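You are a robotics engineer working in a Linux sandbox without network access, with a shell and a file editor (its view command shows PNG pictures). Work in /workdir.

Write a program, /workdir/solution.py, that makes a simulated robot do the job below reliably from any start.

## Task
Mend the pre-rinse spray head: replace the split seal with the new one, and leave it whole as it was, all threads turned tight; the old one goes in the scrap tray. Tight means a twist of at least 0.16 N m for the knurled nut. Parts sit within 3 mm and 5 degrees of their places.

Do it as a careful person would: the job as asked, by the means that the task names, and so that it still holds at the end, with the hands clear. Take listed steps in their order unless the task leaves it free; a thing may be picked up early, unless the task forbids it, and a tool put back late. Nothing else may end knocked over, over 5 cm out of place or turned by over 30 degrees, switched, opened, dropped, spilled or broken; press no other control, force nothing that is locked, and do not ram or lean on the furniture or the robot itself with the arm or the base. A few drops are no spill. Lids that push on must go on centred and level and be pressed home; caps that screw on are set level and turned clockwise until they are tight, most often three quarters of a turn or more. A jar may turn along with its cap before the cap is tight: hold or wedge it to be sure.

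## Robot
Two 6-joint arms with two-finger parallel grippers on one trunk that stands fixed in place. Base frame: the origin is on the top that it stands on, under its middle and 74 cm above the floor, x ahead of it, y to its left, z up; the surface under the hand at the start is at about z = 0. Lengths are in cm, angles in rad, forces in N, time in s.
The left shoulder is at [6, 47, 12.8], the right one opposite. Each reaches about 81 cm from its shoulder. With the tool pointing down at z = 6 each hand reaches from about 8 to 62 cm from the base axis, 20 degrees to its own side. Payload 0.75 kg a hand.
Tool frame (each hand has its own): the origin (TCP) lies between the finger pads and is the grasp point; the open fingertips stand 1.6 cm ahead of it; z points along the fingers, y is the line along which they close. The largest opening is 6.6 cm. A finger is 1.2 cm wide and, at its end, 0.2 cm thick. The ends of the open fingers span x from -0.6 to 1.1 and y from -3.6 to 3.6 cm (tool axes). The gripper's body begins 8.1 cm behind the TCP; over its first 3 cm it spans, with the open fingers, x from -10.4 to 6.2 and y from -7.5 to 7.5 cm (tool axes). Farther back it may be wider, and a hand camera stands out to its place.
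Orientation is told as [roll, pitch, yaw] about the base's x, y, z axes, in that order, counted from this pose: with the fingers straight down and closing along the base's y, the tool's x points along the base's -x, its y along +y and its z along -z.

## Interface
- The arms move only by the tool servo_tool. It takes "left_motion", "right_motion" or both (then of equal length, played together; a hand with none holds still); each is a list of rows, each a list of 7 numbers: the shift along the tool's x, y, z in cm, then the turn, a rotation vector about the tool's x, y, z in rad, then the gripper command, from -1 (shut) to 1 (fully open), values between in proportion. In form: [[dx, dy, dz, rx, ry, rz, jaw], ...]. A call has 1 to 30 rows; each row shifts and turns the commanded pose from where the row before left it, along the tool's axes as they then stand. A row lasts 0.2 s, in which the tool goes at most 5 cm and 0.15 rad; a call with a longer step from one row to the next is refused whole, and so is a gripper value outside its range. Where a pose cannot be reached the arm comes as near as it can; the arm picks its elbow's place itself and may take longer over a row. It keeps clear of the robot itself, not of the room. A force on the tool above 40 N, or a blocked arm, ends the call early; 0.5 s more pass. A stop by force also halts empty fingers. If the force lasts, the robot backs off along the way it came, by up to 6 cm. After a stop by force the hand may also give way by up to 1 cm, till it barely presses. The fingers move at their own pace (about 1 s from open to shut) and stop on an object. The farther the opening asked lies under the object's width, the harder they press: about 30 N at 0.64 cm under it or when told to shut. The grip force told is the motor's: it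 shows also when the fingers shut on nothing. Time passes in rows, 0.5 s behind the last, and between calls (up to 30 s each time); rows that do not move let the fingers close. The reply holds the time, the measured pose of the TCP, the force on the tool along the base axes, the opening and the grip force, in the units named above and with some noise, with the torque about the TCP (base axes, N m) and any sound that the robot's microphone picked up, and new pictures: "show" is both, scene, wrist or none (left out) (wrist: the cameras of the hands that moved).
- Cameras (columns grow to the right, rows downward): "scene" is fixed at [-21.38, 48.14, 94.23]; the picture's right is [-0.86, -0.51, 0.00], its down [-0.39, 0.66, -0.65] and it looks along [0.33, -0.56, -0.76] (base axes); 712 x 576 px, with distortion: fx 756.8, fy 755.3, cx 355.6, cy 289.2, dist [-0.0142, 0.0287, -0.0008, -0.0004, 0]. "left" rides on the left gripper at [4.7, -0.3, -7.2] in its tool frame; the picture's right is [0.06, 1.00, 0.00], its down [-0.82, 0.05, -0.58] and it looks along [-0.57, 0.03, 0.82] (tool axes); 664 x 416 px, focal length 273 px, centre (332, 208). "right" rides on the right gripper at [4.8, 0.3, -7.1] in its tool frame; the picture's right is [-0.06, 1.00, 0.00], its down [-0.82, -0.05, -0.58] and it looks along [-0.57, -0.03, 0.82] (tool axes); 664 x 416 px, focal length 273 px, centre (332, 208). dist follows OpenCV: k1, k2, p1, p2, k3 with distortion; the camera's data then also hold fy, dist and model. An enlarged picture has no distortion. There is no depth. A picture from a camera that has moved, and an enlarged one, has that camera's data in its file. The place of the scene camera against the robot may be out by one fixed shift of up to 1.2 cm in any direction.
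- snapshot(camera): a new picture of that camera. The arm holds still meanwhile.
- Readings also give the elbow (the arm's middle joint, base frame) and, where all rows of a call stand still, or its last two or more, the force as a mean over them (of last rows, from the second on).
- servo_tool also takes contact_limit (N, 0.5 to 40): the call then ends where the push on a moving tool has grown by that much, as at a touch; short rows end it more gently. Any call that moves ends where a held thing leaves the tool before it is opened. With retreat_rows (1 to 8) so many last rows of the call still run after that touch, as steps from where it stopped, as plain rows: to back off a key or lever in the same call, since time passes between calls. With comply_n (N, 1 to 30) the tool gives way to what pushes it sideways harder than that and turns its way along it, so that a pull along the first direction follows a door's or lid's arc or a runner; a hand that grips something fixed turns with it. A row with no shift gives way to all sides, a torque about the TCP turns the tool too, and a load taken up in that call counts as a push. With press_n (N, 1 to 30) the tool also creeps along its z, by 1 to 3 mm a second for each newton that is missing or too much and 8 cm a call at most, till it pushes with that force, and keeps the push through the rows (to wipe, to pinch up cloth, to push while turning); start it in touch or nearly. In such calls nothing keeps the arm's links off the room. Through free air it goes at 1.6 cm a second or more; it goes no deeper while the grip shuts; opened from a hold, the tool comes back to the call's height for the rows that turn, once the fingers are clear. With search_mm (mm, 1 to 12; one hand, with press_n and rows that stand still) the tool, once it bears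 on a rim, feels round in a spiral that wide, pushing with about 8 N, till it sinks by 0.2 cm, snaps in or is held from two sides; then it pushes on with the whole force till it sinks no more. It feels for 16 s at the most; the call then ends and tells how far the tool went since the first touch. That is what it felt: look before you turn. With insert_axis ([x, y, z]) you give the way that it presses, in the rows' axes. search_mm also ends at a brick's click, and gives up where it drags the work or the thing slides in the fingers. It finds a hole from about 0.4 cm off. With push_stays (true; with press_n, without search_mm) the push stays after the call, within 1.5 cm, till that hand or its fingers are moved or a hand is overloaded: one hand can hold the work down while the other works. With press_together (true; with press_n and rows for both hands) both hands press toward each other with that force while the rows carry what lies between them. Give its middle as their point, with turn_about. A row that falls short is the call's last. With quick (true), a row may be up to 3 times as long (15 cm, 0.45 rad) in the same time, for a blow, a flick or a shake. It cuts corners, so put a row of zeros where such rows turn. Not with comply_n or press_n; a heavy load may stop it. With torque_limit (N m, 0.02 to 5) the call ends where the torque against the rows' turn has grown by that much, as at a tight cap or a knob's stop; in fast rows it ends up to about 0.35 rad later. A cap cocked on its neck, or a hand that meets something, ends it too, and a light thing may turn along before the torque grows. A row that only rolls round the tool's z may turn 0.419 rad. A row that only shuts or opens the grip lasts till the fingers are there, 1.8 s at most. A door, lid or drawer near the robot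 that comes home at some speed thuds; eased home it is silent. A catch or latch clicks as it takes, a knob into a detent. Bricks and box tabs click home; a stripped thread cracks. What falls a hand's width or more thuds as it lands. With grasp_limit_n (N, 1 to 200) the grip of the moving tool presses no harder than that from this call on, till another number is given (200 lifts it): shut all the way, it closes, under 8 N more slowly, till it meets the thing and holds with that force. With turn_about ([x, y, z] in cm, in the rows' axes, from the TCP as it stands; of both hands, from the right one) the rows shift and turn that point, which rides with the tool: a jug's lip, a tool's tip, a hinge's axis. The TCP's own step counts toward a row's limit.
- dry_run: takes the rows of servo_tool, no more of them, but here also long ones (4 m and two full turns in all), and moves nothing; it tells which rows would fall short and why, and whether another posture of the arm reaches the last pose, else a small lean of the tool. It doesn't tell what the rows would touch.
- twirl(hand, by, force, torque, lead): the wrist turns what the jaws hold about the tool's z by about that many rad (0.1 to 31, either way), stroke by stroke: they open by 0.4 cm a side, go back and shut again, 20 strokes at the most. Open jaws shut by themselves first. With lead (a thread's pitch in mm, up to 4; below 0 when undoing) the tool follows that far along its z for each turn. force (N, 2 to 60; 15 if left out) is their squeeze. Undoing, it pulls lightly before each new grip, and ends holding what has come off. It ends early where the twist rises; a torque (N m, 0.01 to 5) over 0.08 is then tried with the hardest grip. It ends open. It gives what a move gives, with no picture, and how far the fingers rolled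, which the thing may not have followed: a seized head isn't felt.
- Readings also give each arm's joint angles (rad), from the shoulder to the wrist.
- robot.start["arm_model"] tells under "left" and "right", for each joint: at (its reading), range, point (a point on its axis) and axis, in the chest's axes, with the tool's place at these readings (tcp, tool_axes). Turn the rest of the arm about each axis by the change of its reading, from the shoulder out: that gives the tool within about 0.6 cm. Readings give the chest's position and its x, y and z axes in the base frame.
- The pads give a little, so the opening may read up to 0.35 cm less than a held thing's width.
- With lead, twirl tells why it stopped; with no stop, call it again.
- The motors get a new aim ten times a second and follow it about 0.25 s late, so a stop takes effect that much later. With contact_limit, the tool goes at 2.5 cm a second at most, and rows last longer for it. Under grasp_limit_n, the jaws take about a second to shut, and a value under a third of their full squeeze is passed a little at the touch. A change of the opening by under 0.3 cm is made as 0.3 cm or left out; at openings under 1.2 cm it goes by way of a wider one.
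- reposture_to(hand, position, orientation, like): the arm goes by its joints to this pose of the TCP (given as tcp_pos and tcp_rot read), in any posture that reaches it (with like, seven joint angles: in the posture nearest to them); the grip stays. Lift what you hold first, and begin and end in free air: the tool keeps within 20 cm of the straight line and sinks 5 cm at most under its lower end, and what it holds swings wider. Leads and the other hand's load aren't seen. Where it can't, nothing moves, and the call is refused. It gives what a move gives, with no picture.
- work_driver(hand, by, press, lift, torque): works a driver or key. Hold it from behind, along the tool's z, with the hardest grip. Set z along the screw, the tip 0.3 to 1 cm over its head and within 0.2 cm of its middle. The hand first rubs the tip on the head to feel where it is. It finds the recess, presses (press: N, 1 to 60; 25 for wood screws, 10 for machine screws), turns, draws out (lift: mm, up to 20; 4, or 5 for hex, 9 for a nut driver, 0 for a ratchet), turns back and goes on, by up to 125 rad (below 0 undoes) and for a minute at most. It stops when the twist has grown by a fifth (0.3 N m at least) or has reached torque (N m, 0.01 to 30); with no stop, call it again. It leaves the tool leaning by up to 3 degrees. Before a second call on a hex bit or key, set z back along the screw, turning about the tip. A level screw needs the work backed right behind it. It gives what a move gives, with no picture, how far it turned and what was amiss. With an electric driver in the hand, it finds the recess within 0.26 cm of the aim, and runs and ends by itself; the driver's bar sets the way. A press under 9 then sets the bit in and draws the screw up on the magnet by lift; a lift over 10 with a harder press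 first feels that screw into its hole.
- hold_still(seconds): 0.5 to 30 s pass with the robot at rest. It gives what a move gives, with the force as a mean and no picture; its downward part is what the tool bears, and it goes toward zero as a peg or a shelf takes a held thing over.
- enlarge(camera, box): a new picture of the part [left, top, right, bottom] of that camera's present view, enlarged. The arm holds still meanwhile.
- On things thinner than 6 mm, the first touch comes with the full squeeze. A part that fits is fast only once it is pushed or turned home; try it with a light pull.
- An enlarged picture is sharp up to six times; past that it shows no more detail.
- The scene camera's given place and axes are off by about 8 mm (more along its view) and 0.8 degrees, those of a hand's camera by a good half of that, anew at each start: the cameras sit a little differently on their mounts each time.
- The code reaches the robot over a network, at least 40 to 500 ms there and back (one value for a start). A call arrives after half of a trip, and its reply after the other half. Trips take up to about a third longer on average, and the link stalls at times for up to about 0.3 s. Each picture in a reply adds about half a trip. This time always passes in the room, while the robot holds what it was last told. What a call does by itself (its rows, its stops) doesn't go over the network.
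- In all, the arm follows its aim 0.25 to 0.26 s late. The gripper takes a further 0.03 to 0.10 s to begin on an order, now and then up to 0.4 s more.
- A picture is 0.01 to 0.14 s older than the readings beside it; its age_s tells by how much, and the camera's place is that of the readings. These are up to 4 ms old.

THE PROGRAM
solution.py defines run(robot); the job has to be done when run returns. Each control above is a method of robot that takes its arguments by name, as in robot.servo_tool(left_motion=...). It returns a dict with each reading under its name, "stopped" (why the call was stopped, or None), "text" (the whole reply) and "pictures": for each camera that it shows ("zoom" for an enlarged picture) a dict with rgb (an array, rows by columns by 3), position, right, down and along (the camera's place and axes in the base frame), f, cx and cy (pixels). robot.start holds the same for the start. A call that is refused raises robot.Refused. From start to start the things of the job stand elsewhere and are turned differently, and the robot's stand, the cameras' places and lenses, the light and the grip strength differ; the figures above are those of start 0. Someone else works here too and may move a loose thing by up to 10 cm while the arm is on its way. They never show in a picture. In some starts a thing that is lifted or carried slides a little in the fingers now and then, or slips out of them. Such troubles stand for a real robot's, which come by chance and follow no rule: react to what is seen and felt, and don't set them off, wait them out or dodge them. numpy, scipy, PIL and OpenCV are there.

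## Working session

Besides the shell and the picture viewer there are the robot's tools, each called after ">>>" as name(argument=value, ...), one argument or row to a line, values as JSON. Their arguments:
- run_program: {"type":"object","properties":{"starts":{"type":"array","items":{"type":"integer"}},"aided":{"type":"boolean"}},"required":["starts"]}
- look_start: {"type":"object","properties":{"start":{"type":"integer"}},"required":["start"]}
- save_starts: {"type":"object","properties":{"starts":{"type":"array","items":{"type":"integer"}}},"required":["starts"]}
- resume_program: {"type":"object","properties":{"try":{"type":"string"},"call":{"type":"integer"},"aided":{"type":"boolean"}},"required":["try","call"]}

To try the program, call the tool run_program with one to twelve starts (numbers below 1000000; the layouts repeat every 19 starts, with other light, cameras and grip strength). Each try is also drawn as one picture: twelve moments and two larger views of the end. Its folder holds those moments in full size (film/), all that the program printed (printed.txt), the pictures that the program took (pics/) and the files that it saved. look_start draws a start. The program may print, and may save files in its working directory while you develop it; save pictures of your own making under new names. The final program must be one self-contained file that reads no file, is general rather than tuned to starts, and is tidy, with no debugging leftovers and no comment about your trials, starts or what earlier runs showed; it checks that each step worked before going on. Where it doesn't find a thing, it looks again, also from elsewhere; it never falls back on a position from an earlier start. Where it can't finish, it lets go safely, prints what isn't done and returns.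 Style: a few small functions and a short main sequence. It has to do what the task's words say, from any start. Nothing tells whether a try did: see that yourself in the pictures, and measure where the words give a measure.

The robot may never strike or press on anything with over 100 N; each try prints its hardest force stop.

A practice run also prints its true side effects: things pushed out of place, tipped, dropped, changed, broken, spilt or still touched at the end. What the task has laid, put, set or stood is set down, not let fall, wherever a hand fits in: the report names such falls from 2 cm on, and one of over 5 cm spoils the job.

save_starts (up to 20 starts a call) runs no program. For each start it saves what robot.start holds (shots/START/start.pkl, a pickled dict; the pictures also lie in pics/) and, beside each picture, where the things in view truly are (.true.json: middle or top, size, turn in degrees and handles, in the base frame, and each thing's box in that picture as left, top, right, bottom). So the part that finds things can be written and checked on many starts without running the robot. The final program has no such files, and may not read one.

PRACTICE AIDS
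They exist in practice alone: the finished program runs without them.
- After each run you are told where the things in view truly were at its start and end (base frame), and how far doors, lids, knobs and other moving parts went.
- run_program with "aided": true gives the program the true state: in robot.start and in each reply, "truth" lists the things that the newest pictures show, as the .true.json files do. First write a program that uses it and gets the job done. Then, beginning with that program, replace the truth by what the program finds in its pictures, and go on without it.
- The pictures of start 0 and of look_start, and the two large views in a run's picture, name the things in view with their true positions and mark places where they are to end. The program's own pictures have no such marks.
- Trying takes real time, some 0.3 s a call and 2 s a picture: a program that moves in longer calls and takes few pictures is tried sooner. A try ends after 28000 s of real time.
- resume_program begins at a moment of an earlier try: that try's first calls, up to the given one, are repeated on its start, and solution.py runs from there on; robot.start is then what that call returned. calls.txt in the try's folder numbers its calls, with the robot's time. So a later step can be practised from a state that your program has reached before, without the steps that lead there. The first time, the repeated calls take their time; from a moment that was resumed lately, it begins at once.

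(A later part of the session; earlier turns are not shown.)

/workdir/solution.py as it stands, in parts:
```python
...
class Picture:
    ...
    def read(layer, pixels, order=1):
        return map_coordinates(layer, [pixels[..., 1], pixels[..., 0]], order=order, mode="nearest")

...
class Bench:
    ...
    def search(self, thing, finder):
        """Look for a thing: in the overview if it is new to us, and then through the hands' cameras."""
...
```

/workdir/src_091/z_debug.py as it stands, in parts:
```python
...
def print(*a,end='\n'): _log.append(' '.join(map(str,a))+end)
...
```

```bash
cd /workdir && sed -n 420,830p solution.py
```

```text
    def bare(self, points, around):
        """Which points show plain bench, judged by the bench around a place."""
        usual, seen = (np.log(np.stack([self.read(layer, pixels) for layer in cv2.split(self.rgb)], axis=-1) + 8)
                       for pixels in (self.project(square(around, 20, 1)), self.project(points)))
        inside = self.read(self.free, self.project(square(around, 20, 1)), 0) > 0
        change = seen - np.median(usual[inside], axis=0)
        return (np.ptp(change, axis=-1) < 0.2) & (np.abs(change.mean(axis=-1)) < 0.4)

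    def trace(self, pose, edges):
        """Pixels and outward unit normals of a shape's edges."""
        pixels, along, out = (self.project(apply(pose, points)) for points in probes(edges))
        return pixels, outward(pixels, along, out)

    def find_edges(self, colour, pixels, normal, reach):
        """How far along each normal the colour ends, and whether it plainly does."""
        steps = np.arange(-reach - 1, reach + 1.1, 0.5)
        scan = pixels[:, None] + steps[:, None] * normal[:, None]
        across = normal[:, None, ::-1] * [1, -1]
        profile = np.mean([self.read(self.maps[colour], scan + side * across) for side in (-1.5, 0, 1.5)], axis=0)
        drop, steps = profile[:, :-4] - profile[:, 4:], steps[2:-2]
        drop = np.abs(drop) if colour == "any" else drop * (colour == "dark" or profile[:, :-4] > 0)
        drop *= self.read(self.free, scan[:, 2:-2], 0)
        best = np.argmax(drop * np.exp(-0.5 * (steps / reach) ** 2), axis=1).clip(1, len(steps) - 2)
        before, peak, after = (drop[np.arange(len(best)), best + k] for k in (-1, 0, 1))
        fine = np.clip(0.25 * (before - after) / np.minimum(before - 2 * peak + after, -1e-6), -0.5, 0.5)
        return steps[best] + fine, peak > 0.06

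    def fit(self, outline, guess, spread, reaches=(10, 6, 4, 3, 3)):
        """Lay an outline on the picture; spread tells how far (xy, z, tilt, yaw) may be off the guess.

        Gives the pose and the share of the outline that was found there.
        """
        pose, weight = guess, np.repeat([*spread, BLUR], [2, 1, 2, 1, 1]) ** -2.0
        for reach in reaches:
            sets = [(colour, edges, *self.trace(pose, edges))
                    for colour, edges in outline(apply(inv(pose), self.pose[:3, 3])) if len(edges)]
            edges, pixels, normal = (np.vstack([each[k] for each in sets]) for k in (1, 2, 3))
            offset, plain = map(np.concatenate, zip(*(self.find_edges(c, p, n, reach) for c, _, p, n in sets)))
            visible = self.read(self.free, pixels, 0) > 0
            slope = np.array([((self.project(apply(shifted(pose, step), edges[:, :3])) - pixels) * normal).sum(axis=1)
                              for step in 1e-4 * np.eye(6)]).T / 1e-4
            slope = np.c_[slope, np.ones(len(slope))]
            step, prior = np.zeros(7), np.r_[gap(pose, guess), 0]
            for scale in np.geomspace(reach, max(0.4, reach / 8), 6):
                trust = (plain & visible) / (1 + ((offset - slope @ step) / scale) ** 2) / max(0.7, scale) ** 2
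                step = np.linalg.solve(slope.T @ (trust[:, None] * slope) + np.diag(weight),
                                       slope.T @ (trust * offset) + weight * prior)
            pose = shifted(pose, step)
        found = plain & visible & (np.abs(offset - slope @ step) < 1.2)
        return pose, found.sum() / max(visible.sum(), 0.4 * len(found))

    def guesses(self, thing, around, half, stances=None, count=4):
        """The likeliest poses, with scores, of a thing that stands on the plane of a pose, within a square."""
        grid = square(UP * thing.height, half + 8, CELL)
        pixels = self.project(apply(around, grid))
        sharp, soft = (cv2.GaussianBlur(self.read(self.maps[thing.colour], pixels), (0, 0), size) for size in (1, 4))
        rise_y, rise_x = np.gradient(sharp - soft)    # without the soft edges of shadows
        weight = self.read(self.free, pixels, 0) / (np.hypot(rise_x, rise_y) + 0.03)
        found = []
        for stance in stances or thing.stances:
            stencil = self.stencil(thing, around, stance)
            score = -sum(cv2.filter2D(rise * weight, -1, stencil[..., k].copy(), borderType=cv2.BORDER_CONSTANT)
                         for k, rise in enumerate((rise_x, rise_y)))
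            score[np.abs(grid[..., :2]).max(axis=2) > half] = 0
            for _ in range(count):
                best = np.unravel_index(score.argmax(), score.shape)
                found.append((score[best], around @ level(grid[best], 0) @ stance))
                cv2.circle(score, (int(best[1]), int(best[0])), int(min(1.5, half / 2) / CELL), 0, -1)
        return sorted((each for each in found if each[0] > 0), key=lambda each: -each[0])

    def stencil(self, thing, around, stance):
        """The thing's outline as it falls on the plane of its top: a kernel of outward directions."""
        eye = apply(inv(around), self.pose[:3, 3])
        edges = placed(stance, thing.outline(apply(inv(stance), eye))[0][1])
        flat, along, out = ((point - eye) * (eye[2] - thing.height) / (eye[2] - point[:, 2:]) + eye
                            for point in probes(edges))
        cells = np.round(flat[:, :2] / CELL).astype(int)
        size = np.abs(cells).max()
        kernel = np.zeros((2 * size + 1, 2 * size + 1, 2))
        np.add.at(kernel, (cells[:, 1] + size, cells[:, 0] + size), outward(flat[:, :2], along[:, :2], out[:, :2]))
        return kernel / len(edges)

    def choose(self, thing, guesses, spread):
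        """Fit the best few guesses of each kind and place; gives the pose that shows most plainly, or None.

        For each guess, spread tells how far its height and tilt may be off.
        """
        tried, fits = [], []
        for score, guess in guesses:
            alike = sum(apart(guess, other) < 2.5 and abs(guess[2, 2] - other[2, 2]) < 0.3 for other in tried)
            if len(tried) >= 14 or alike >= 3:
                continue
            tried.append(guess)
            pose, match = self.fit(thing.outline, guess, (0.5, *spread(guess), 0.2), thing.reaches)
            if match > thing.plain:
                size = sum(len(edges) for _, edges in thing.outline(apply(inv(pose), self.pose[:3, 3])))
                odds = thing.odds if pose[2, 2] < -0.9 else 1
                fits.append((odds * score * size * match ** 4 / np.exp(2 * (pose - guess)[2, 3] ** 2), pose))
        return max(fits, key=lambda each: each[0], default=(0, None))[1]

    def find(self, thing, around, half, rise, tilt):
        """The pose of a thing that stands near a pose, or None."""
        return self.choose(thing, self.guesses(thing, around, half), lambda guess: (rise, tilt))

    def find_head(self, head, ring, middle, half):
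        """The pose of the whole spray head, known by its bumper ring with the blue handle beside it, or None."""
        best, pose, layer = 0.08, None, self.maps["blue"] * self.free
        for score, guess in self.guesses(ring, level(middle, ring.seat), half, count=6):
            for yaw in np.arange(-np.pi, np.pi, 0.05):
                trial = level(guess[:3, 3], 0, yaw)
                blue = np.clip([self.read(layer, self.project(apply(trial, [(x, y, 3) for x in range(7, 15)])))
                                for y in (-1, -0.5, 0.5, 1, -3, 3)], 0, 1)
                merit = score * (blue[:4].mean() - blue[4:].mean())
                if merit > best:
                    best, pose = merit, trial
        seen, match = (None, 0) if pose is None else self.fit(head.outline, pose, (1, 0.1, 0.005, 0.06))
        return level(pose[:3, 3], 0, heading(seen)) if match > 0.3 else None


# ---------------------------------------------------------------- arms
class Arm:
    """One arm. Its true pose follows from the reading and from joint offsets that are measured in pictures."""

    def __init__(self, robot, side, sounds):
        self.robot, self.side, self.sounds = robot, side, sounds
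        self.model = robot.start["arm_model"][side]
        self.shoulder = np.add(robot.start["chest position"], self.model["point"][1])
        self.rest = hover(self.shoulder + (22, 0, 0), 28)
        self.offsets, self.slack = np.zeros(9), np.zeros(6)
        self.jaw, self.load, self.held = 1.0, None, None
        self.note(robot.start)
        self.aim = self.read
        self.mount = inv(self.read) @ Picture(robot.start["pictures"][side]).pose

    @property
    def pose(self):
        return shifted(self.read, self.slope @ self.offsets)

    def note(self, reply):
        """Take the readings of a reply."""
        self.reply, self.width = reply, reply[self.side + "_grip_width"]
        axes = Rotation.from_euler("xyz", reply[self.side + "_tcp_rot"]).as_matrix() @ DOWN
        self.read = frame(reply[self.side + "_tcp_pos"], axes)
        self.slope = np.c_[self.jacobian(), np.eye(6, 3)]
        self.sounds += re.findall("snap|pop", str(reply.get("heard")))

    def stretch(self, pose):
        return norm(apply(pose, (0, 0, -FOREHAND)) - self.shoulder)

    def toward(self, pose):
        """The pose, drawn in toward the shoulder as far as it is out of reach."""
        inward = (self.shoulder - pose[:3, 3]) * (1, 1, 0)
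        while self.stretch(pose) > REACH:
            pose = shifted(pose, inward / 200)
        return pose

    def reaches(self, pose, spare=0.0):
        """Whether the elbow and the three joints of the wrist all stay well within their ranges."""
        x, y, z = apply(pose, (0, 0, -FOREHAND)) - self.shoulder
        stretch = norm([x, y, z])
        if stretch > REACH - spare or np.hypot(x, y) < 16:
            return False
        pitch = np.pi / 2 - np.arctan2(z, np.hypot(x, y)) + np.arccos(stretch / (2 * LIMB))
        wrist = turn([0, -pitch, 0]) @ turn(-UP * np.arctan2(y, x)) @ pose[:3, :3]
        bend, roll = np.arccos(wrist[2, 2]), np.arctan2(wrist[2, 1], -wrist[2, 0])
        return 0.3 < bend < 2.05 and wrist[0, 2] > 0 and abs(roll) < 2.8

    def lifts(self, pose):
        """Whether it reaches a pose, and the same pose at the height for travel."""
        return self.reaches(pose) and self.reaches(shifted(pose, UP * (TRAVEL - pose[2, 3])))

    def jacobian(self):
        link, joints = np.eye(4), []
        for axis, point, rest, angle in zip(self.model["axis"], self.model["point"], self.model["at"],
                                            self.reply[self.side + "_joint angles"]):
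            if any(axis):
                joints.append((link[:3, :3] @ axis, apply(link, point)))
                link = link @ frame(point, turn(np.multiply(axis, angle - rest))) @ frame(np.negative(point))
        tcp = apply(link, self.model["tcp"])
        return np.array([np.r_[np.cross(axis, tcp - point), axis] for axis, point in joints]).T

    def servo(self, rows, **options):
        """Play rows, and keep track of what the fingers hold."""
        self.note(self.robot.servo_tool(**{self.side + "_motion": np.array(rows, float).tolist()}, **options))
        stopped = self.reply["stopped"]
        if stopped or norm(gap(self.aim, self.read)[3:]) > 0.12:    # the command stays where the move ended
            self.aim = self.read
        if stopped and self.load:
            self.note(self.robot.hold_still(seconds=1))
        if self.load:
            self.load.pose = self.pose @ self.held
            if self.width < self.load.least:
                lost, self.load = self.load, None
                lost.fallen, lost.pose = True, lost.pose if lost.pose[2, 3] > 5 else level(lost.middle(), 0)
                raise Retry(f"the {lost.name} slipped out of the fingers")
        if stopped and not options.keys() & {"torque_limit", "press_n"} and "left the tool" not in stopped:
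            raise Retry(stopped)

    def send(self, step=(0, 0, 0, 0, 0, 0), pace=3.0, **options):
        """Shift and turn the commanded pose by a step given in base axes."""
        step, before, rows = np.array(step, float), self.read, []
        count = int(np.ceil(max(norm(step[:3]) / pace, norm(step[3:]) / 0.12, 1e-6)))
        for row in range(count):
            axes = self.aim[:3, :3].T
            rows.append([*(axes @ step[:3] / count), *(axes @ step[3:] / count), self.jaw])
            self.aim = shifted(self.aim, step / count)
            if len(rows) == 30 or row == count - 1:
                self.servo(rows, **options)
                rows = []
        asked, moved = np.linalg.solve(self.slope[:, :6], np.c_[step, gap(before, self.read)]).T
        self.slack = np.clip(self.slack + asked - moved, -SLACK, SLACK)
        self.slack = np.where((np.abs(moved) > 0.003) & (asked * moved > 0), np.sign(moved) * SLACK, self.slack)

    def move(self, target, wrist=True, **options):
        """One move toward a true pose, with the dead band of each joint taken up."""
        jacobian, wanted = self.slope[:, :6], gap(self.pose, target)
        joints = np.linalg.solve(jacobian, wanted)
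        if not wrist:
            joints = np.r_[np.linalg.solve(jacobian[:3, :3], wanted[:3]), 0, 0, 0]
        effect = np.abs(joints) * norm(jacobian[:3], axis=0)
        take_up = (np.sign(joints) * SLACK - self.slack) * np.clip(effect / [0.03, 0.1, 0.03, 1, 1, 1] - 1, 0, 1)
        self.send((wanted if wrist else jacobian @ joints) + jacobian @ take_up, **options)

    def settle(self, target, within=0.06, height=0.2, lean=0.02, tries=10):
        """Trim the pose till it is on the target; the sticky wrist joints are left out of the last trims."""
        for _ in range(tries):
            miss = np.abs(gap(self.pose, target))
            if norm(miss[:2]) < within and miss[2] < height and miss[3:].max() < lean:
                return
            self.move(target, wrist=miss[3:].max() > lean or miss[:3].max() > 0.8)

    def rise(self, height=TRAVEL):
        if self.jaw == -1 and not self.load:    # the fingers may have shut on something fixed
            self.open_to(self.width + 1.6)
        try:
            if self.pose[2, 3] < height - 0.7:
                self.move(shifted(self.pose, UP * (height - self.pose[2, 3])), pace=2)
        except Retry:    # what holds the hand down is let go
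            self.open_to(self.width + 1.6)
            raise

    def travel(self, target):
        """Go up, across and down to a pose."""
        miss = gap(self.pose, target)
        if norm(miss[:2]) > 1.5 or norm(miss[3:]) > 0.2:
            self.rise()
            if norm(miss[3:]) > 2:    # the shorter way round may lead past the wrist's stop
                self.move(hover(self.pose[:3, 3], self.pose[2, 3]))
            self.move(shifted(target, UP * max(TRAVEL - target[2, 3], 0)))
        self.settle(target, 0.4, 0.5, 0.04, 3)

    def park(self):
        if not self.load:
            self.open_to(6.6)
        self.rise(20)
        self.travel(self.rest)

    def creep(self, target, beyond=0.0, step=0.25):
        """Step down or up to the target, or that far beyond it, unless something holds the hand; tells if it did."""
        if apart(self.pose, target) > 1:
            raise Retry("the hand can't get to its place")
        way, lag, moving = np.sign(target[2, 3] - self.pose[2, 3]), 0.0, False
        while (left := way * (target[2, 3] - self.pose[2, 3]) + beyond) > 0.08:
            asked, before = min(step, max(left, 0.15)), self.pose[2, 3]
            self.move(shifted(target, UP * (before + way * asked - target[2, 3])), wrist=False)
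            moved = way * (self.pose[2, 3] - before)
            moving |= moved > 0.1
            lag = 0.0 if moved > 0.5 * asked else lag + asked - moved
            push = self.reply[self.side + "_force"][2]
            if lag > (2.4 * step if moving and self.load else 1.7) or (push < -22 if way > 0 else push > 14):
                self.send([0, 0, -way * max(lag, 0.6), 0, 0, 0])
                return True
        return False

    def press(self, force, **options):
        self.servo([[0, 0, 0, 0, 0, 0, self.jaw]] * 8, press_n=force, **options)
        self.aim = self.read

    def roll(self, angle, pace=0.3, **options):
        """Turn the tool about its own axis, clockwise from above if positive; tells how far it got."""
        count, before = int(np.ceil(abs(angle) / pace)), self.read
        self.aim = self.aim @ frame(axes=turn(UP * angle))
        self.servo([[0, 0, 0, 0, 0, angle / count, self.jaw]] * count, **options)
        return gap(before, self.read)[3:] @ before[:3, 2]

    def twist(self):
        """The torque with which the tool turns something clockwise."""
        return -self.read[:3, 2] @ self.reply[self.side + "_wrist_torque"]

    def open_to(self, width):
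        self.load = None
        jaw = float(np.clip(width / 3.3 - 1, -1, 1))
        if jaw != self.jaw:
            self.jaw = jaw
            self.servo([[0, 0, 0, 0, 0, 0, jaw]] * 2)

    def shut_on(self, part, least):
        self.open_to(0)
        if not least < (width := self.width) < 2 * part.radius + 0.1:
            self.open_to(part.opening)
            raise Retry(f"the fingers shut to {width:.1f} cm, not on the {part.name}")

    def look(self, fingers=False):
        """A picture of the hand's camera at its true pose, by default without the fingers and what they hold."""
        self.send(show="wrist")
        picture = Picture(self.reply["pictures"][self.side])
        picture.pose = self.pose @ self.mount
        for side in () if fingers else (-1, 1):
            finger = finger_points(self.width) * (1, side, 1)
            picture.blank(apply(self.pose, finger[finger[:, 2] > -5]))
        if self.load:
            self.measure_load(picture)
        return picture

    def calibrate(self):
        """Find how the camera sits on the hand from the fingers in its picture."""
        picture = self.look(fingers=True)
        picture.pose = self.mount
        tool, match = picture.fit(lambda eye: finger_outline(self.width), np.eye(4), (0.5, 0.5, 0.004, 0.008), WIDE)
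        if match > 0.7:
            self.mount = inv(tool) @ self.mount
        return match > 0.7

    def correct(self, change):
        """Take it that the tool truly stands at change @ pose, and share the difference out among the joints."""
        miss = gap(self.read, change @ self.pose) - self.slope @ self.offsets
        self.offsets = self.offsets + PLAY * (np.linalg.pinv(self.slope * PLAY) @ miss)

    def take(self, part, fitted):
        """Shut the fingers, which square the part up between them. Rubber keeps its shape while it is fitted."""
        self.shut_on(part, 2 * part.radius - 0.5 if fitted else part.least)
        middle = apply(inv(self.pose), part.middle()) * (1, 0, 1)
        axes = turn([0, -slant(inv(self.pose) @ part.pose), 0]) @ DOWN
        self.held = frame(middle, axes) @ frame(-UP * part.waist * part.height)
        self.load, part.moved, part.fallen, part.misses, part.tries = part, True, False, [], []

    def laying_at(self, place, yaw):
        """The tool's pose that has the held part on a place, as upright and as low as the hand allows."""
        tool = hover(place, 0, yaw, self.load.lean_for(self.held))
        tool = self.load.resting(tool @ self.held, place) @ inv(self.held)
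        return shifted(tool, UP * max(0.9 - apply(tool, CAMERA)[2], 0))

    def carrying_to(self, place):
        """The tool's pose that has the held part at a level place, with the hand facing the same way."""
        return place @ level((0, 0), 0, heading(frame(axes=DOWN) @ self.held)) @ inv(self.held)

    def measure_load(self, picture):
        """See how the part sits in the fingers, and leave it out of the picture."""
        self.load.squash = min(self.width / (2 * self.load.radius) + 0.015, 1) if self.load.soft else 1
        seen = picture.find(self.load, self.pose @ self.held, 0.8, 0.3, 0.08) if abs(slant(self.held)) < LEAN else None
        if seen is not None:
            self.held = inv(self.pose) @ seen
        picture.blank(apply(self.pose @ self.held, self.load.hull()), 4)
        self.load.squash = 1


# ---------------------------------------------------------------- the work
class Bench:
    """What is known of the things on the bench, and the steps of the job."""

    def __init__(self, robot):
        self.robot, self.head, self.tray = robot, Head(), Tray()
        self.sounds = []    # the bumper ring pops as it comes off and snaps as it goes home
        self.arms = [Arm(robot, side, self.sounds) for side in ("left", "right")]
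        self.parts = self.nut, self.ring, self.face, self.old, self.new = (
            #    name, colour, radius, bore, height, seat, entry, grip height
            Nut("knurled nut", "brass", 1.27, 0.47, 2.1, 8.9, STUD_TOP, 0.6),
            Bumper("bumper ring", "blue", 2.88, 1.94, 3.36, 6.07, 8.9, 1.45),
            Face("spray face", "dark", 2.33, 0.53, 1.0, 7.9, STUD_TOP, 0.4),
            Worn("split seal", "umber", 1.8, 1.21, 0.9, 7.0, 7.8, 0.4),
            Seal("new seal", "red", 1.8, 1.21, 0.9, 7.0, 7.8, 0.33))
        self.fixed = [(np.eye(4), 0, 0, 4.6, 6), (np.eye(4), 0, 0, 3.5, 99)]    # the robot's trunk and shoulders
        self.fixed += [(level(arm.shoulder, 0), 0, 0, 11, 99) for arm in self.arms]
        self.overview = None    # picture of the scene camera
        self.taken = []         # blocks on places that turned out not to be free

    # ------------------------------------------------------------ finding things
    def survey(self):
        """Find the spray head, the tray and the new seal."""
        for arm in self.arms:
            arm.park()
            if not any(arm.calibrate() or arm.move(shifted(arm.pose, (-3, 0, -2))) for _ in range(3)):
                print(f"The {arm.side} camera's place is taken as given.")
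        self.overview = Picture(self.robot.snapshot(camera="scene")["pictures"]["scene"])
        self.search(self.head, lambda view: view.find_head(self.head, self.ring, MIDDLE, 26))
        for arm in sorted(self.arms, key=lambda each: -each.stretch(hover(self.head.pose[:3, 3]))):
            for height in (20, TRAVEL):
                self.over_head(self.use(arm), height)
        for part in (self.nut, self.ring, self.face, self.old):
            part.pose = self.head.pose @ frame(UP * part.seat)
        for thing in (self.tray, self.new):
            self.search(thing, lambda view: self.spot(view, thing, MIDDLE, 34))

    def spot(self, picture, thing, place, half):
        """Find a loose thing near a place, in any way that it can lie. Against other things it may lie tilted."""
        def possible(pose):
            refuted = sum(apart(pose, miss) < 2 for miss in thing.misses) > 2
            return not refuted and (place[2] > 5 or not crowding(pose[None, :3, 3], solid, 0.4))

        def spread(pose):
            if thing is not self.tray and crowding(level(pose[:3, 3], 0)[None, :3, 3], around, thing.radius):
                return 0.6, 0.25
            return (0.3, 0.015) if pose[2, 2] > 0.9 else (0.05, 0.03)

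        loose = [block for part in self.loose(thing) for block in part.blocks()] * (thing is not self.tray)
        solid = self.fixed + self.head.blocks()[1:] + loose
        around = solid + self.head.blocks()[:1] + (self.tray.blocks()[1:] if self.tray.pose is not None else [])
        guesses = picture.guesses(thing, frame(place), half, thing.rests)
        if guesses and thing is self.tray and thing.pose is not None:    # from close by, only part of it shows
            guesses.insert(0, (guesses[0][0], thing.pose))
        return picture.choose(thing, [each for each in guesses if possible(each[1])], spread)
```

```bash
cd /workdir && sed -n 830,1240p solution.py
```

```text
        return picture.choose(thing, [each for each in guesses if possible(each[1])], spread)

    def search(self, thing, finder):
        """Look for a thing: in the overview if it is new to us, and then through the hands' cameras."""
        def view_from(lookout):
            arm = self.use(self.nearest(lookout))
            arm.travel(arm.toward(lookout))
            return arm.look()

        last = level(MIDDLE, 0) if thing.pose is None else thing.pose
        lookouts = [hover((x, y), 22, yaw) for x in (16, 27) for y in (-24, -8, 8, 24) for yaw in (-1.2, 0, 1.2)]
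        lookouts.sort(key=lambda pose: apart(pose @ frame((-5, 0, 0)), last))
        for lookout in [None] * (thing.pose is None) + lookouts:
            pose = finder(self.overview if lookout is None else view_from(lookout))
            if pose is not None and self.nearest(pose).stretch(hover(pose[:3, 3])) < REACH + 5:
                thing.pose = pose
                return
        if thing.misses:
            thing.misses = []
            raise Retry(f"the {thing.name} may be at a place that was ruled out")
        raise GiveUp(f"the {thing.name} is nowhere to be seen")

    def register(self, arm):
        """Measure the hand's true pose against the vice; gives the picture."""
        picture, head = arm.look(), self.head
        seen, match = picture.fit(head.outline, head.pose, (0.5, 0.5, 0.02, 0.04))
        if match < 0.75:
            guesses = [head.pose] + [pose for _, pose in picture.guesses(head, head.pose, 7)[:2]]
            fits = [picture.fit(head.outline, guess, (2, 2, 0.06, 0.06), WIDE) for guess in guesses]
            seen, match = max([(seen, match)] + fits, key=lambda each: each[1])
        if match < 0.5:
            raise Retry("the vice isn't plain to see")
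        arm.correct(head.pose @ inv(seen))
        picture.pose = arm.pose @ arm.mount
        return picture

    def over_head(self, arm, height=TRAVEL):
        """Look down on the head; from higher up the hand leans, to have the vice well inside the picture."""
        arm.travel(arm.toward(self.head.pose @ hover((PAD, 0), height, lean=0.05 * max(height - TRAVEL, 0))))
        return self.register(arm)

    def at_head(self, opening):
        """Bring the nearer hand close over the head."""
        arm = self.use(self.nearest(self.head.pose))
        arm.rise()
        arm.open_to(opening)
        self.over_head(arm)
        self.over_head(arm, 14)
        return arm

    def sight(self, arm, thing, half):
        """Measure a loose thing near its last place; tells if it is there."""
        seen = self.spot(arm.look(), thing, thing.foot() * (1, 1, thing.foot()[2] > 0.4), half)
        if seen is None:
            thing.misses, thing.tries = thing.misses + [thing.pose], thing.tries + [(thing.pose, arm.pose)]
        else:
            thing.pose = seen
        return seen is not None

    def follow(self, arm, thing):
        """Measure a thing on the bench; if it has gone, search for it."""
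        if not self.sight(arm, thing, 13):
            self.search(thing, lambda view: self.spot(view, thing, view.gaze(), 22))
            raise Retry(f"the {thing.name} wasn't where it was last seen")

    def see_fitted(self, picture, part):
        """Measure a part on the head; tells if it is there. The split seal doesn't show there and is felt for."""
        seat = self.head.pose @ frame(UP * (part.seat + part.play / 2))
        seen = seat if part is self.old else picture.find(part, seat, 0.4, 0.3, 0.03)
        if seen is None:
            seen = self.spot(picture, part, self.head.pose[:3, 3] + UP * 9.2, 2.5)
        if seen is not None:
            part.pose = seen
        return seen is not None

    def find(self, arm, part):
        """Go and look at a part where it was last, or where it will have fallen; if it isn't there, search."""
        arm.rise()
        arm.open_to(part.opening)
        if part.pose[2, 3] > 5 and apart(part.pose, self.head.pose) < 9:
            self.over_head(arm)
            heights = (14, 17) if part is self.face else (14, 17, 21)    # from afar, the bare head looks like the face
            if any(self.see_fitted(self.over_head(arm, height), part) for height in heights):
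                return
        if part.foot()[2] > 1.5 or part is self.face and abs(part.pose[2, 2]) < 0.5:
            part.pose, part.fallen = level(part.middle(), 0), True
        for height in [TRAVEL] * part.fallen + [7.5] if part is self.face else [TRAVEL]:    # near, its holes show
            arm.travel(backed(part.grasp(*self.best_grasp(arm, part)), height))
            self.follow(arm, part)
        if self.where(part) is self.tray:
            self.follow(arm, self.tray)

    # ------------------------------------------------------------ planning
    def nearest(self, pose):
        return min(self.arms, key=lambda arm: norm(pose[:3, 3] - arm.shoulder))

    def use(self, arm):
        """Clear the bench for one arm."""
        for other in self.arms:
            if other is not arm and apart(other.pose, other.rest) > 3:
                other.park()
        return arm

    def best_arm(self, part, goal):
        """The arm that reaches the part, and if can be its goal too, with the least stretch."""
        def cost(arm):
            here, there = (arm.stretch(hover(thing.pose[:3, 3])) for thing in (part, goal or part))
            return max(here - REACH, 0), max(here, there)
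        return min(self.arms, key=cost)

    def loose(self, without):
        return [part for part in self.parts if part is not without and part.pose is not None and part.pose[2, 3] < 5]

    def blocks(self, without):
        things = [self.head, self.tray] + self.loose(without)
        return self.fixed + [block for thing in things for block in thing.blocks()]

    def fitted(self, part):
        return apart(part.pose, self.head.pose) < 1 and part.pose[2, 3] > 5 and tilt_of(part.pose) < 0.5

    def where(self, part):
        """The head or the tray if the part is in its place there, None if it lies on the bench, else the part."""
        x, y, _ = np.abs(apply(inv(self.tray.pose), part.middle()))
        if part.pose[2, 3] < 5:
            return self.tray if x < 6 and y < 4.5 else None
        miss = gap(self.head.pose @ frame(UP * part.seat), part.pose)
        seated = norm(miss[:2]) < 0.27 and miss[2] < 0.3 + part.play and tilt_of(part.pose) < 0.08
        return self.head if seated else part

    def best_grasp(self, arm, part):
        """The grasp that keeps the hand, its fingertips and its view clear and does most to right a tumbled part."""
        if self.fitted(part):
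            return heading(self.head.pose), 0.0, 0.0
        yaws = (heading(part.pose) + np.arange(12) * np.pi / 12 + np.pi / 2) % np.pi - np.pi / 2
        choices = np.array(list(product(yaws, np.linspace(-LEAN, LEAN, 9), (0, -0.6, 0.6, -1.1, 1.1))))
        poses = np.array([part.grasp(*choice) for choice in choices])
        tilts = [(slant(held), slant(held) - part.lean_for(held), held[1, 2]) for held in inv(poses) @ part.pose]
        cost = np.abs(tilts) @ (1.2, 3, 8) + np.abs(choices) @ (0.15, 0, 3)
        view = np.vstack([np.linspace((PAD, 0, 0), arm.mount[:3, 3] - UP * back, 16) for back in (0, TRAVEL)])
        tips = patch(0.7, -0.2, 0.8, -part.opening / 2 - 0.1, part.opening / 2 + 0.1, 0.4)
        for weight, shape, margin in ((1, hand_points(part.opening), 1.5), (0.3, view, 1.5), (3, tips, 0.3)):
            cost += weight * crowding(np.array([apply(pose, shape) for pose in poses]), self.blocks(part), margin)
        for place, tool in part.tries:
            cost += [(apart(place, part.pose) < 2) * max(1 - norm(gap(pose, tool)[3:]), 0) for pose in poses]
        cost += [100 * (not arm.lifts(pose)) for pose in poses]
        return choices[cost.argmin()]

    def open_places(self, part, arms):
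        """The places that these arms reach and the part fits on, with costs that favour bare bench near the head."""
        places = square(self.head.pose[:3, 3], 27, 1.5).reshape(-1, 3)
        places = places[[place[0] > 3 and all(each.reaches(hover(place), 2) for each in arms) for place in places]]
        places = places[crowding(places[:, None], self.blocks(part), part.radius + 0.5) == 0]
        way = places - self.head.pose[:3, 3]
        cost = 0.05 * (norm(way, axis=1) + np.abs(places[:, 0] - MIDDLE[0]) + 4 * np.maximum(way[:, 0] - 8, 0))
        cost -= 1.5 * self.overview.bare(places[:, None] + square((3, 0, 0), 6, 2).reshape(-1, 3), MIDDLE).mean(axis=1)
        return places, cost + 2 * (np.abs(places[:, 1]) < 8)    # the middle is kept free for handing over

    def free_place(self, arm, arms):
        """Where to lay the held part down, and at which yaw, with room for the hand now and later."""
        lean, choices = arm.load.lean_for(arm.held), []
        leans = (lean, -lean * (abs(slant(arm.held)) > 1.5 * LEAN))    # to lay it down, and to take it up again
        if arm.load is self.face:
            leans = (lean, LEAN * (abs(slant(arm.held) - lean) > 2))
        places, cost = self.open_places(arm.load, arms)
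        for yaw in (0, -0.7, 0.7, -1.4, 1.4) if np.abs(leans).max() > ASKEW or len(arms) > 1 else (0,):
            tools = [hover((0, 0), 1 + TIP, yaw, each) @ frame((-PAD, 0, 0)) for each in leans]
            shape = np.vstack([apply(tool, hand_points(6.6)) for tool in tools] + [arm.load.hull(), UP])
            missed = np.array([sum(not arm.lifts(shifted(tool, place)) for tool in tools) for place in places])
            total = cost + crowding(places[:, None] + shape, self.blocks(arm.load) + self.taken, 2.5) + 30 * missed
            choices.append((total.min() + 0.2 * abs(yaw), places[total.argmin()], yaw))
        return min(choices, key=lambda each: each[0])[1:]

    # ------------------------------------------------------------ moving parts
    def bring(self, part, goal=None):
        """Put a part on the head, in the tray or, with no goal, on the bench, and see that it is there."""
        for _ in range(10):
            arm = self.use(next((arm for arm in self.arms if arm.load), self.best_arm(part, goal)))
            if not arm.load:
                self.find(arm, part)
                if self.where(part) is goal and (goal or not part.fallen):    # what fell on the bench is laid down anew
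                    return
                if self.best_arm(part, goal) is not arm:
                    continue
                self.pick(arm, part)
            if goal is None or not arm.reaches(hover(goal.pose[:3, 3])):
                self.lay_down(arm, part, self.arms if goal else [arm])
            elif abs(slant(arm.held)) > ASKEW:
                self.lay_down(arm, part, [arm])
            elif goal is self.tray:
                self.put_in_tray(arm, part)
            else:
                self.fit_on(arm, part)
        raise GiveUp(f"the {part.name} won't stay in its place")

    def approach(self, arm, part, fitted):
        """Come down close over a part, measuring on the way; gives the tool's pose for the grasp."""
        choice = self.best_grasp(arm, part)
        part.tries.append((part.pose, part.grasp(*choice)))
        if self.where(part) is self.head:
            part.pose = self.head.pose @ frame(UP * (part.pose[2, 3] if part.play else part.seat))
        clear = UP * (part.top() + TIP + 0.6 - part.grasp(*choice)[2, 3])
        for above in (clear,) if fitted else (clear + UP * 3, clear):
            arm.travel(shifted(part.grasp(*choice), above))
            arm.settle(shifted(part.grasp(*choice), above), 0.15, 0.3)
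            if fitted:
                self.register(arm)
            elif not self.sight(arm, part, 2):
                raise Retry(f"the {part.name} is no longer under the hand")
        arm.settle(shifted(part.grasp(*choice), clear), height=0.3)
        return part.grasp(*choice)

    def pick(self, arm, part):
        fitted = self.fitted(part)
        grasp = self.approach(arm, part, fitted)
        if arm.creep(grasp, step=0.35):
            arm.move(shifted(arm.pose, UP * 0.2), wrist=False)
        elif arm.pose[2, 3] < grasp[2, 3] - 0.1:
            arm.move(grasp, wrist=False)
        try:
            arm.take(part, fitted)
        except Retry:
            part.misses.append(part.pose)
            if part is self.old and part.moved:    # it isn't on the head after all
                part.pose = level(part.middle(), 0)
            raise
        self.lift(arm, part, fitted)

    def lift(self, arm, part, fitted):
        """Take a gripped part up from the bench, or draw it off the stud."""
        if not fitted:
            arm.move(arm.pose @ frame(-UP * 2.5), pace=1.2)
            arm.rise()
        elif arm.creep(shifted(arm.pose, UP * (STUD_TOP + 0.8 - part.pose[2, 3])), step=0.6):
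            arm.open_to(part.opening)
            if part is self.nut:
                self.unscrew(4)
            raise Retry(f"the {part.name} is stuck on the stud")

    def set_down(self, arm, part, place, yaw=0.0):
        """Lower the part till it rests on a place, and let go."""
        target = arm.laying_at(place, yaw)
        arm.travel(shifted(target, UP * 3))
        arm.settle(shifted(target, UP * 1.2), 0.3, 0.3, 0.03)
        arm.creep(target, beyond=0.15)
        self.release(arm, part)

    def release(self, arm, part):
        """Ease off, so that no fingertip drags as it opens, let go and draw the fingers clear."""
        around = arm.pose
        arm.move(shifted(around, UP * 0.12), wrist=False)
        arm.open_to(part.opening)
        arm.move(shifted(around, UP * (part.top() + TIP + 1 - around[2, 3])), wrist=False, pace=1)

    def lay_down(self, arm, part, arms):
        """Lay a part on the bench where these arms reach it, once the hand's camera shows the place bare."""
        place, yaw = self.free_place(arm, arms)
        self.taken.append((level(place, 0), 0, 0, 2, 1))    # not to be chosen again, unless all goes well
        arm.travel(hover(place, yaw=yaw))
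        picture, points = arm.look(), square(place, part.radius + 1, 0.5)
        if (picture.bare(points, place) | (picture.read(picture.free, picture.project(points), 0) == 0)).mean() < 0.93:
            raise Retry(f"the place for the {part.name} isn't free")
        self.set_down(arm, part, place, yaw)
        self.taken.pop()

    def carry_low(self, arm, place):
        """Come down as soon as the way to a place is clear, and keep what is held close over the bench."""
        way = [hover(each, LOW) for each in np.linspace(arm.pose[:3, 3], place, 25)]
        hand = hand_points(arm.width)
        crowded = crowding(np.array([apply(pose, hand) for pose in way[:-1]]), self.blocks(arm.load), 2)
        arm.travel(way[np.flatnonzero(np.r_[1, crowded])[-1]])
        arm.settle(way[-1], 0.4, 0.5, 0.04, 3)

    def put_in_tray(self, arm, part):
        for _ in range(3):
            self.carry_low(arm, self.tray.foot())
            self.follow(arm, self.tray)
        self.set_down(arm, part, self.tray.foot() + UP * (self.tray.floor + 0.4))    # no fingertip may drag the tray

    def fit_on(self, arm, part):
        """Line the part up with the stud, lower it to its seat and let go. Where it catches, feel for the way."""
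        def at(height):
            return arm.carrying_to(self.head.pose @ frame(UP * height))

        def lower(start, end, **options):
            arm.look()
            arm.settle(at(start), 0.05, 0.3)
            return arm.creep(at(end), **options)

        def caught():
            return arm.pose[2, 3] - at(part.seat + part.play)[2, 3] > 0.35

        arm.travel(self.head.pose @ hover((PAD, 0)))
        arm.look()
        if abs(slant(arm.held)) > ASKEW:
            raise Retry(f"the {part.name} sits askew in the fingers")
        arm.settle(at(STUD_TOP + 0.8), 0.15, 0.3)
        if part.entry == STUD_TOP or not lower(STUD_TOP + 0.6, part.entry + 0.8):
            lower(part.entry + 0.6, part.seat + part.play, beyond=0.6)
        for width in (3, 5):
            if caught():
                arm.press(8, search_mm=width)
        if caught():
            arm.move(at(STUD_TOP + 1), wrist=False, pace=0.6)
            raise Retry(f"the {part.name} caught above its seat")
        self.release(arm, part)

    def press_ring(self):
        """Press on the bumper ring's rim with the fingertips till it snaps home."""
        ring = self.ring
        self.bring(ring, self.head)
        arm, rim = self.at_head(ring.radius + ring.bore - 0.3), hover((PAD, 0), ring.seat + ring.height + TIP)
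        for above in (1.0, 0.5):
            arm.settle(shifted(self.head.pose @ rim, UP * above), 0.06, 0.15)
        for force in (6, 14, 22, 27, 30):
            if not self.snapped():
                arm.press(force)
        arm.send([0, 0, 5, 0, 0, 0], pace=1)
        if not self.snapped():
            raise Retry("the ring didn't snap home")

    def snapped(self):
        return self.sounds[-1:] == ["snap"]

    # ------------------------------------------------------------ the nut
    def take_nut(self, arm, yaw):
        """Grip the nut's drum with the hand turned to this yaw; tells how far the nut stands above its seat."""
        nut = self.nut
        arm.open_to(nut.opening)
        arm.roll(heading(inv(self.head.pose) @ arm.pose) - yaw + 1e-6, pace=0.4)
        if not self.see_fitted(self.register(arm), nut):
            raise Retry("the nut isn't to be seen on the stud")
        target = self.head.pose @ hover((0, 0), nut.pose[2, 3] + nut.collar + TIP + 0.2, yaw) @ frame((-0.1, 0, 0))
        arm.settle(target, 0.08, 0.2, 0.04, 6)
        arm.shut_on(nut, nut.least)
        return nut.pose[2, 3] - nut.seat

    def unscrew(self, strokes=16):
        """Turn the nut out of its thread; lifting it shows whether that was enough."""
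        arm = self.at_head(self.nut.opening)
        for _ in range(strokes):
            self.take_nut(arm, -STROKE / 2)
            arm.roll(-STROKE)
        arm.open_to(self.nut.opening)
        arm.roll(STROKE / 2)

    def tighten(self):
        """Run the nut down in long strokes till it meets the face, then turn it on till it is tight."""
        self.bring(self.nut, self.head)
        arm, friction = self.at_head(self.nut.opening), []
        for _ in range(30):
            rise = self.take_nut(arm, STROKE / 2)
            if arm.roll(STROKE, torque_limit=0.12) > STROKE - 0.2 or rise > 0.25:
                friction.append(arm.twist())
            elif self.snug(arm, TWIST + np.clip(np.median(friction or [0.1]), 0.03, 0.2)):
                return arm.open_to(self.nut.opening)
        raise GiveUp("the nut doesn't come tight")

    def snug(self, arm, needed):
        """Turn the nut on in small steps; tells if two readings running showed the twist that is needed."""
        self.take_nut(arm, STROKE / 4)
        twists = [0.0]
        while len(twists) < 25 and min(twists[-2:]) < needed:
            arm.roll(0.06)
            twists.append(arm.twist())
        return min(twists[-2:]) >= needed

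    # ------------------------------------------------------------ finishing
    def check(self):
        """See that the split seal still lies in the tray and that the head is whole."""
        self.bring(self.old, self.tray)
        picture = self.register(self.at_head(6.6))
        for part in (self.ring, self.nut):
            if not self.see_fitted(picture, part) or part.pose[2, 3] > part.seat + 0.3:
                raise Retry(f"the {part.name} doesn't show in its place")
        if not self.snapped():
            self.press_ring()

    def clear(self):
        """Lay down whatever is still held and take the hands away."""
        for arm in self.arms:
            for step in (lambda: arm.load and self.lay_down(arm, arm.load, [arm]), arm.park):
                with suppress(GiveUp, ValueError, self.robot.Refused):
                    persist(step)


def persist(step, *things):
    """Take a step, and begin it afresh where it goes amiss."""
    for _ in range(12):
        try:
            return step(*things)
        except Retry as trouble:
            print(f"Again, since {trouble}.")
    raise GiveUp("the same step went amiss again and again")


def run(robot):
    bench = Bench(robot)
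    steps = [("find the things", bench.survey), ("undo the nut", bench.unscrew)]
    steps += [(f"take off the {part.name}", bench.bring, part) for part in (bench.nut, bench.ring, bench.face)]
    steps += [("scrap the split seal", bench.bring, bench.old, bench.tray)]
    steps += [(f"fit the {part.name}", bench.bring, part, bench.head) for part in (bench.new, bench.face)]
    steps += [("fit the bumper ring", bench.press_ring), ("fit and tighten the nut", bench.tighten),
              ("check the work", bench.check)]
    try:
        while steps:
            persist(*steps[0][1:])
            steps.pop(0)
        print("The spray head is mended.")
    except (GiveUp, ValueError, robot.Refused) as trouble:
        print(f"Stopped, since {trouble}. Not done: {', '.join(step[0] for step in steps)}.")
    bench.clear()
```

```bash
cd /workdir && python3 - <<'E'
import ast,re,collections
src=open('solution.py').read()
t=ast.parse(src)
defs=set()
for n in ast.walk(t):
    if isinstance(n,(ast.FunctionDef,ast.ClassDef)): defs.add(n.name)
    if isinstance(n,ast.Name) and isinstance(n.ctx,ast.Store): defs.add(n.id)
    if isinstance(n,ast.Attribute) and isinstance(n.ctx,ast.Store): defs.add(n.attr)
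    if isinstance(n,ast.alias): defs.add(n.asname or n.name)
loads=collections.Counter()
for n in ast.walk(t):
    if isinstance(n,ast.Name) and isinstance(n.ctx,ast.Load): loads[n.id]+=1
    if isinstance(n,ast.Attribute) and isinstance(n.ctx,ast.Load): loads[n.attr]+=1
print(sorted(d for d in defs if not loads[d]))
# unused args
for n in ast.walk(t):
    if isinstance(n,ast.FunctionDef):
        used={m.id for m in ast.walk(n) if isinstance(m,ast.Name)}
        un=[a.arg for a in n.args.args if a.arg not in used and a.arg!='self']
        if un: print(n.name,un)
print([l for l in src.splitlines() if re.search(r'open\(|pickle|truth|debug|start \d|trial run|TODO',l)])
print(max((n.end_lineno-n.lineno+1,n.name) for n in ast.walk(t) if isinstance(n,ast.FunctionDef)))
E
cp solution.py final_candidate2.py; md5sum solution.py
```

```text
['_', '__init__', 'run']
[]
(27, 'fit_on')
6a0bc54668d1b11da8376ef63dacafbe  solution.py
```

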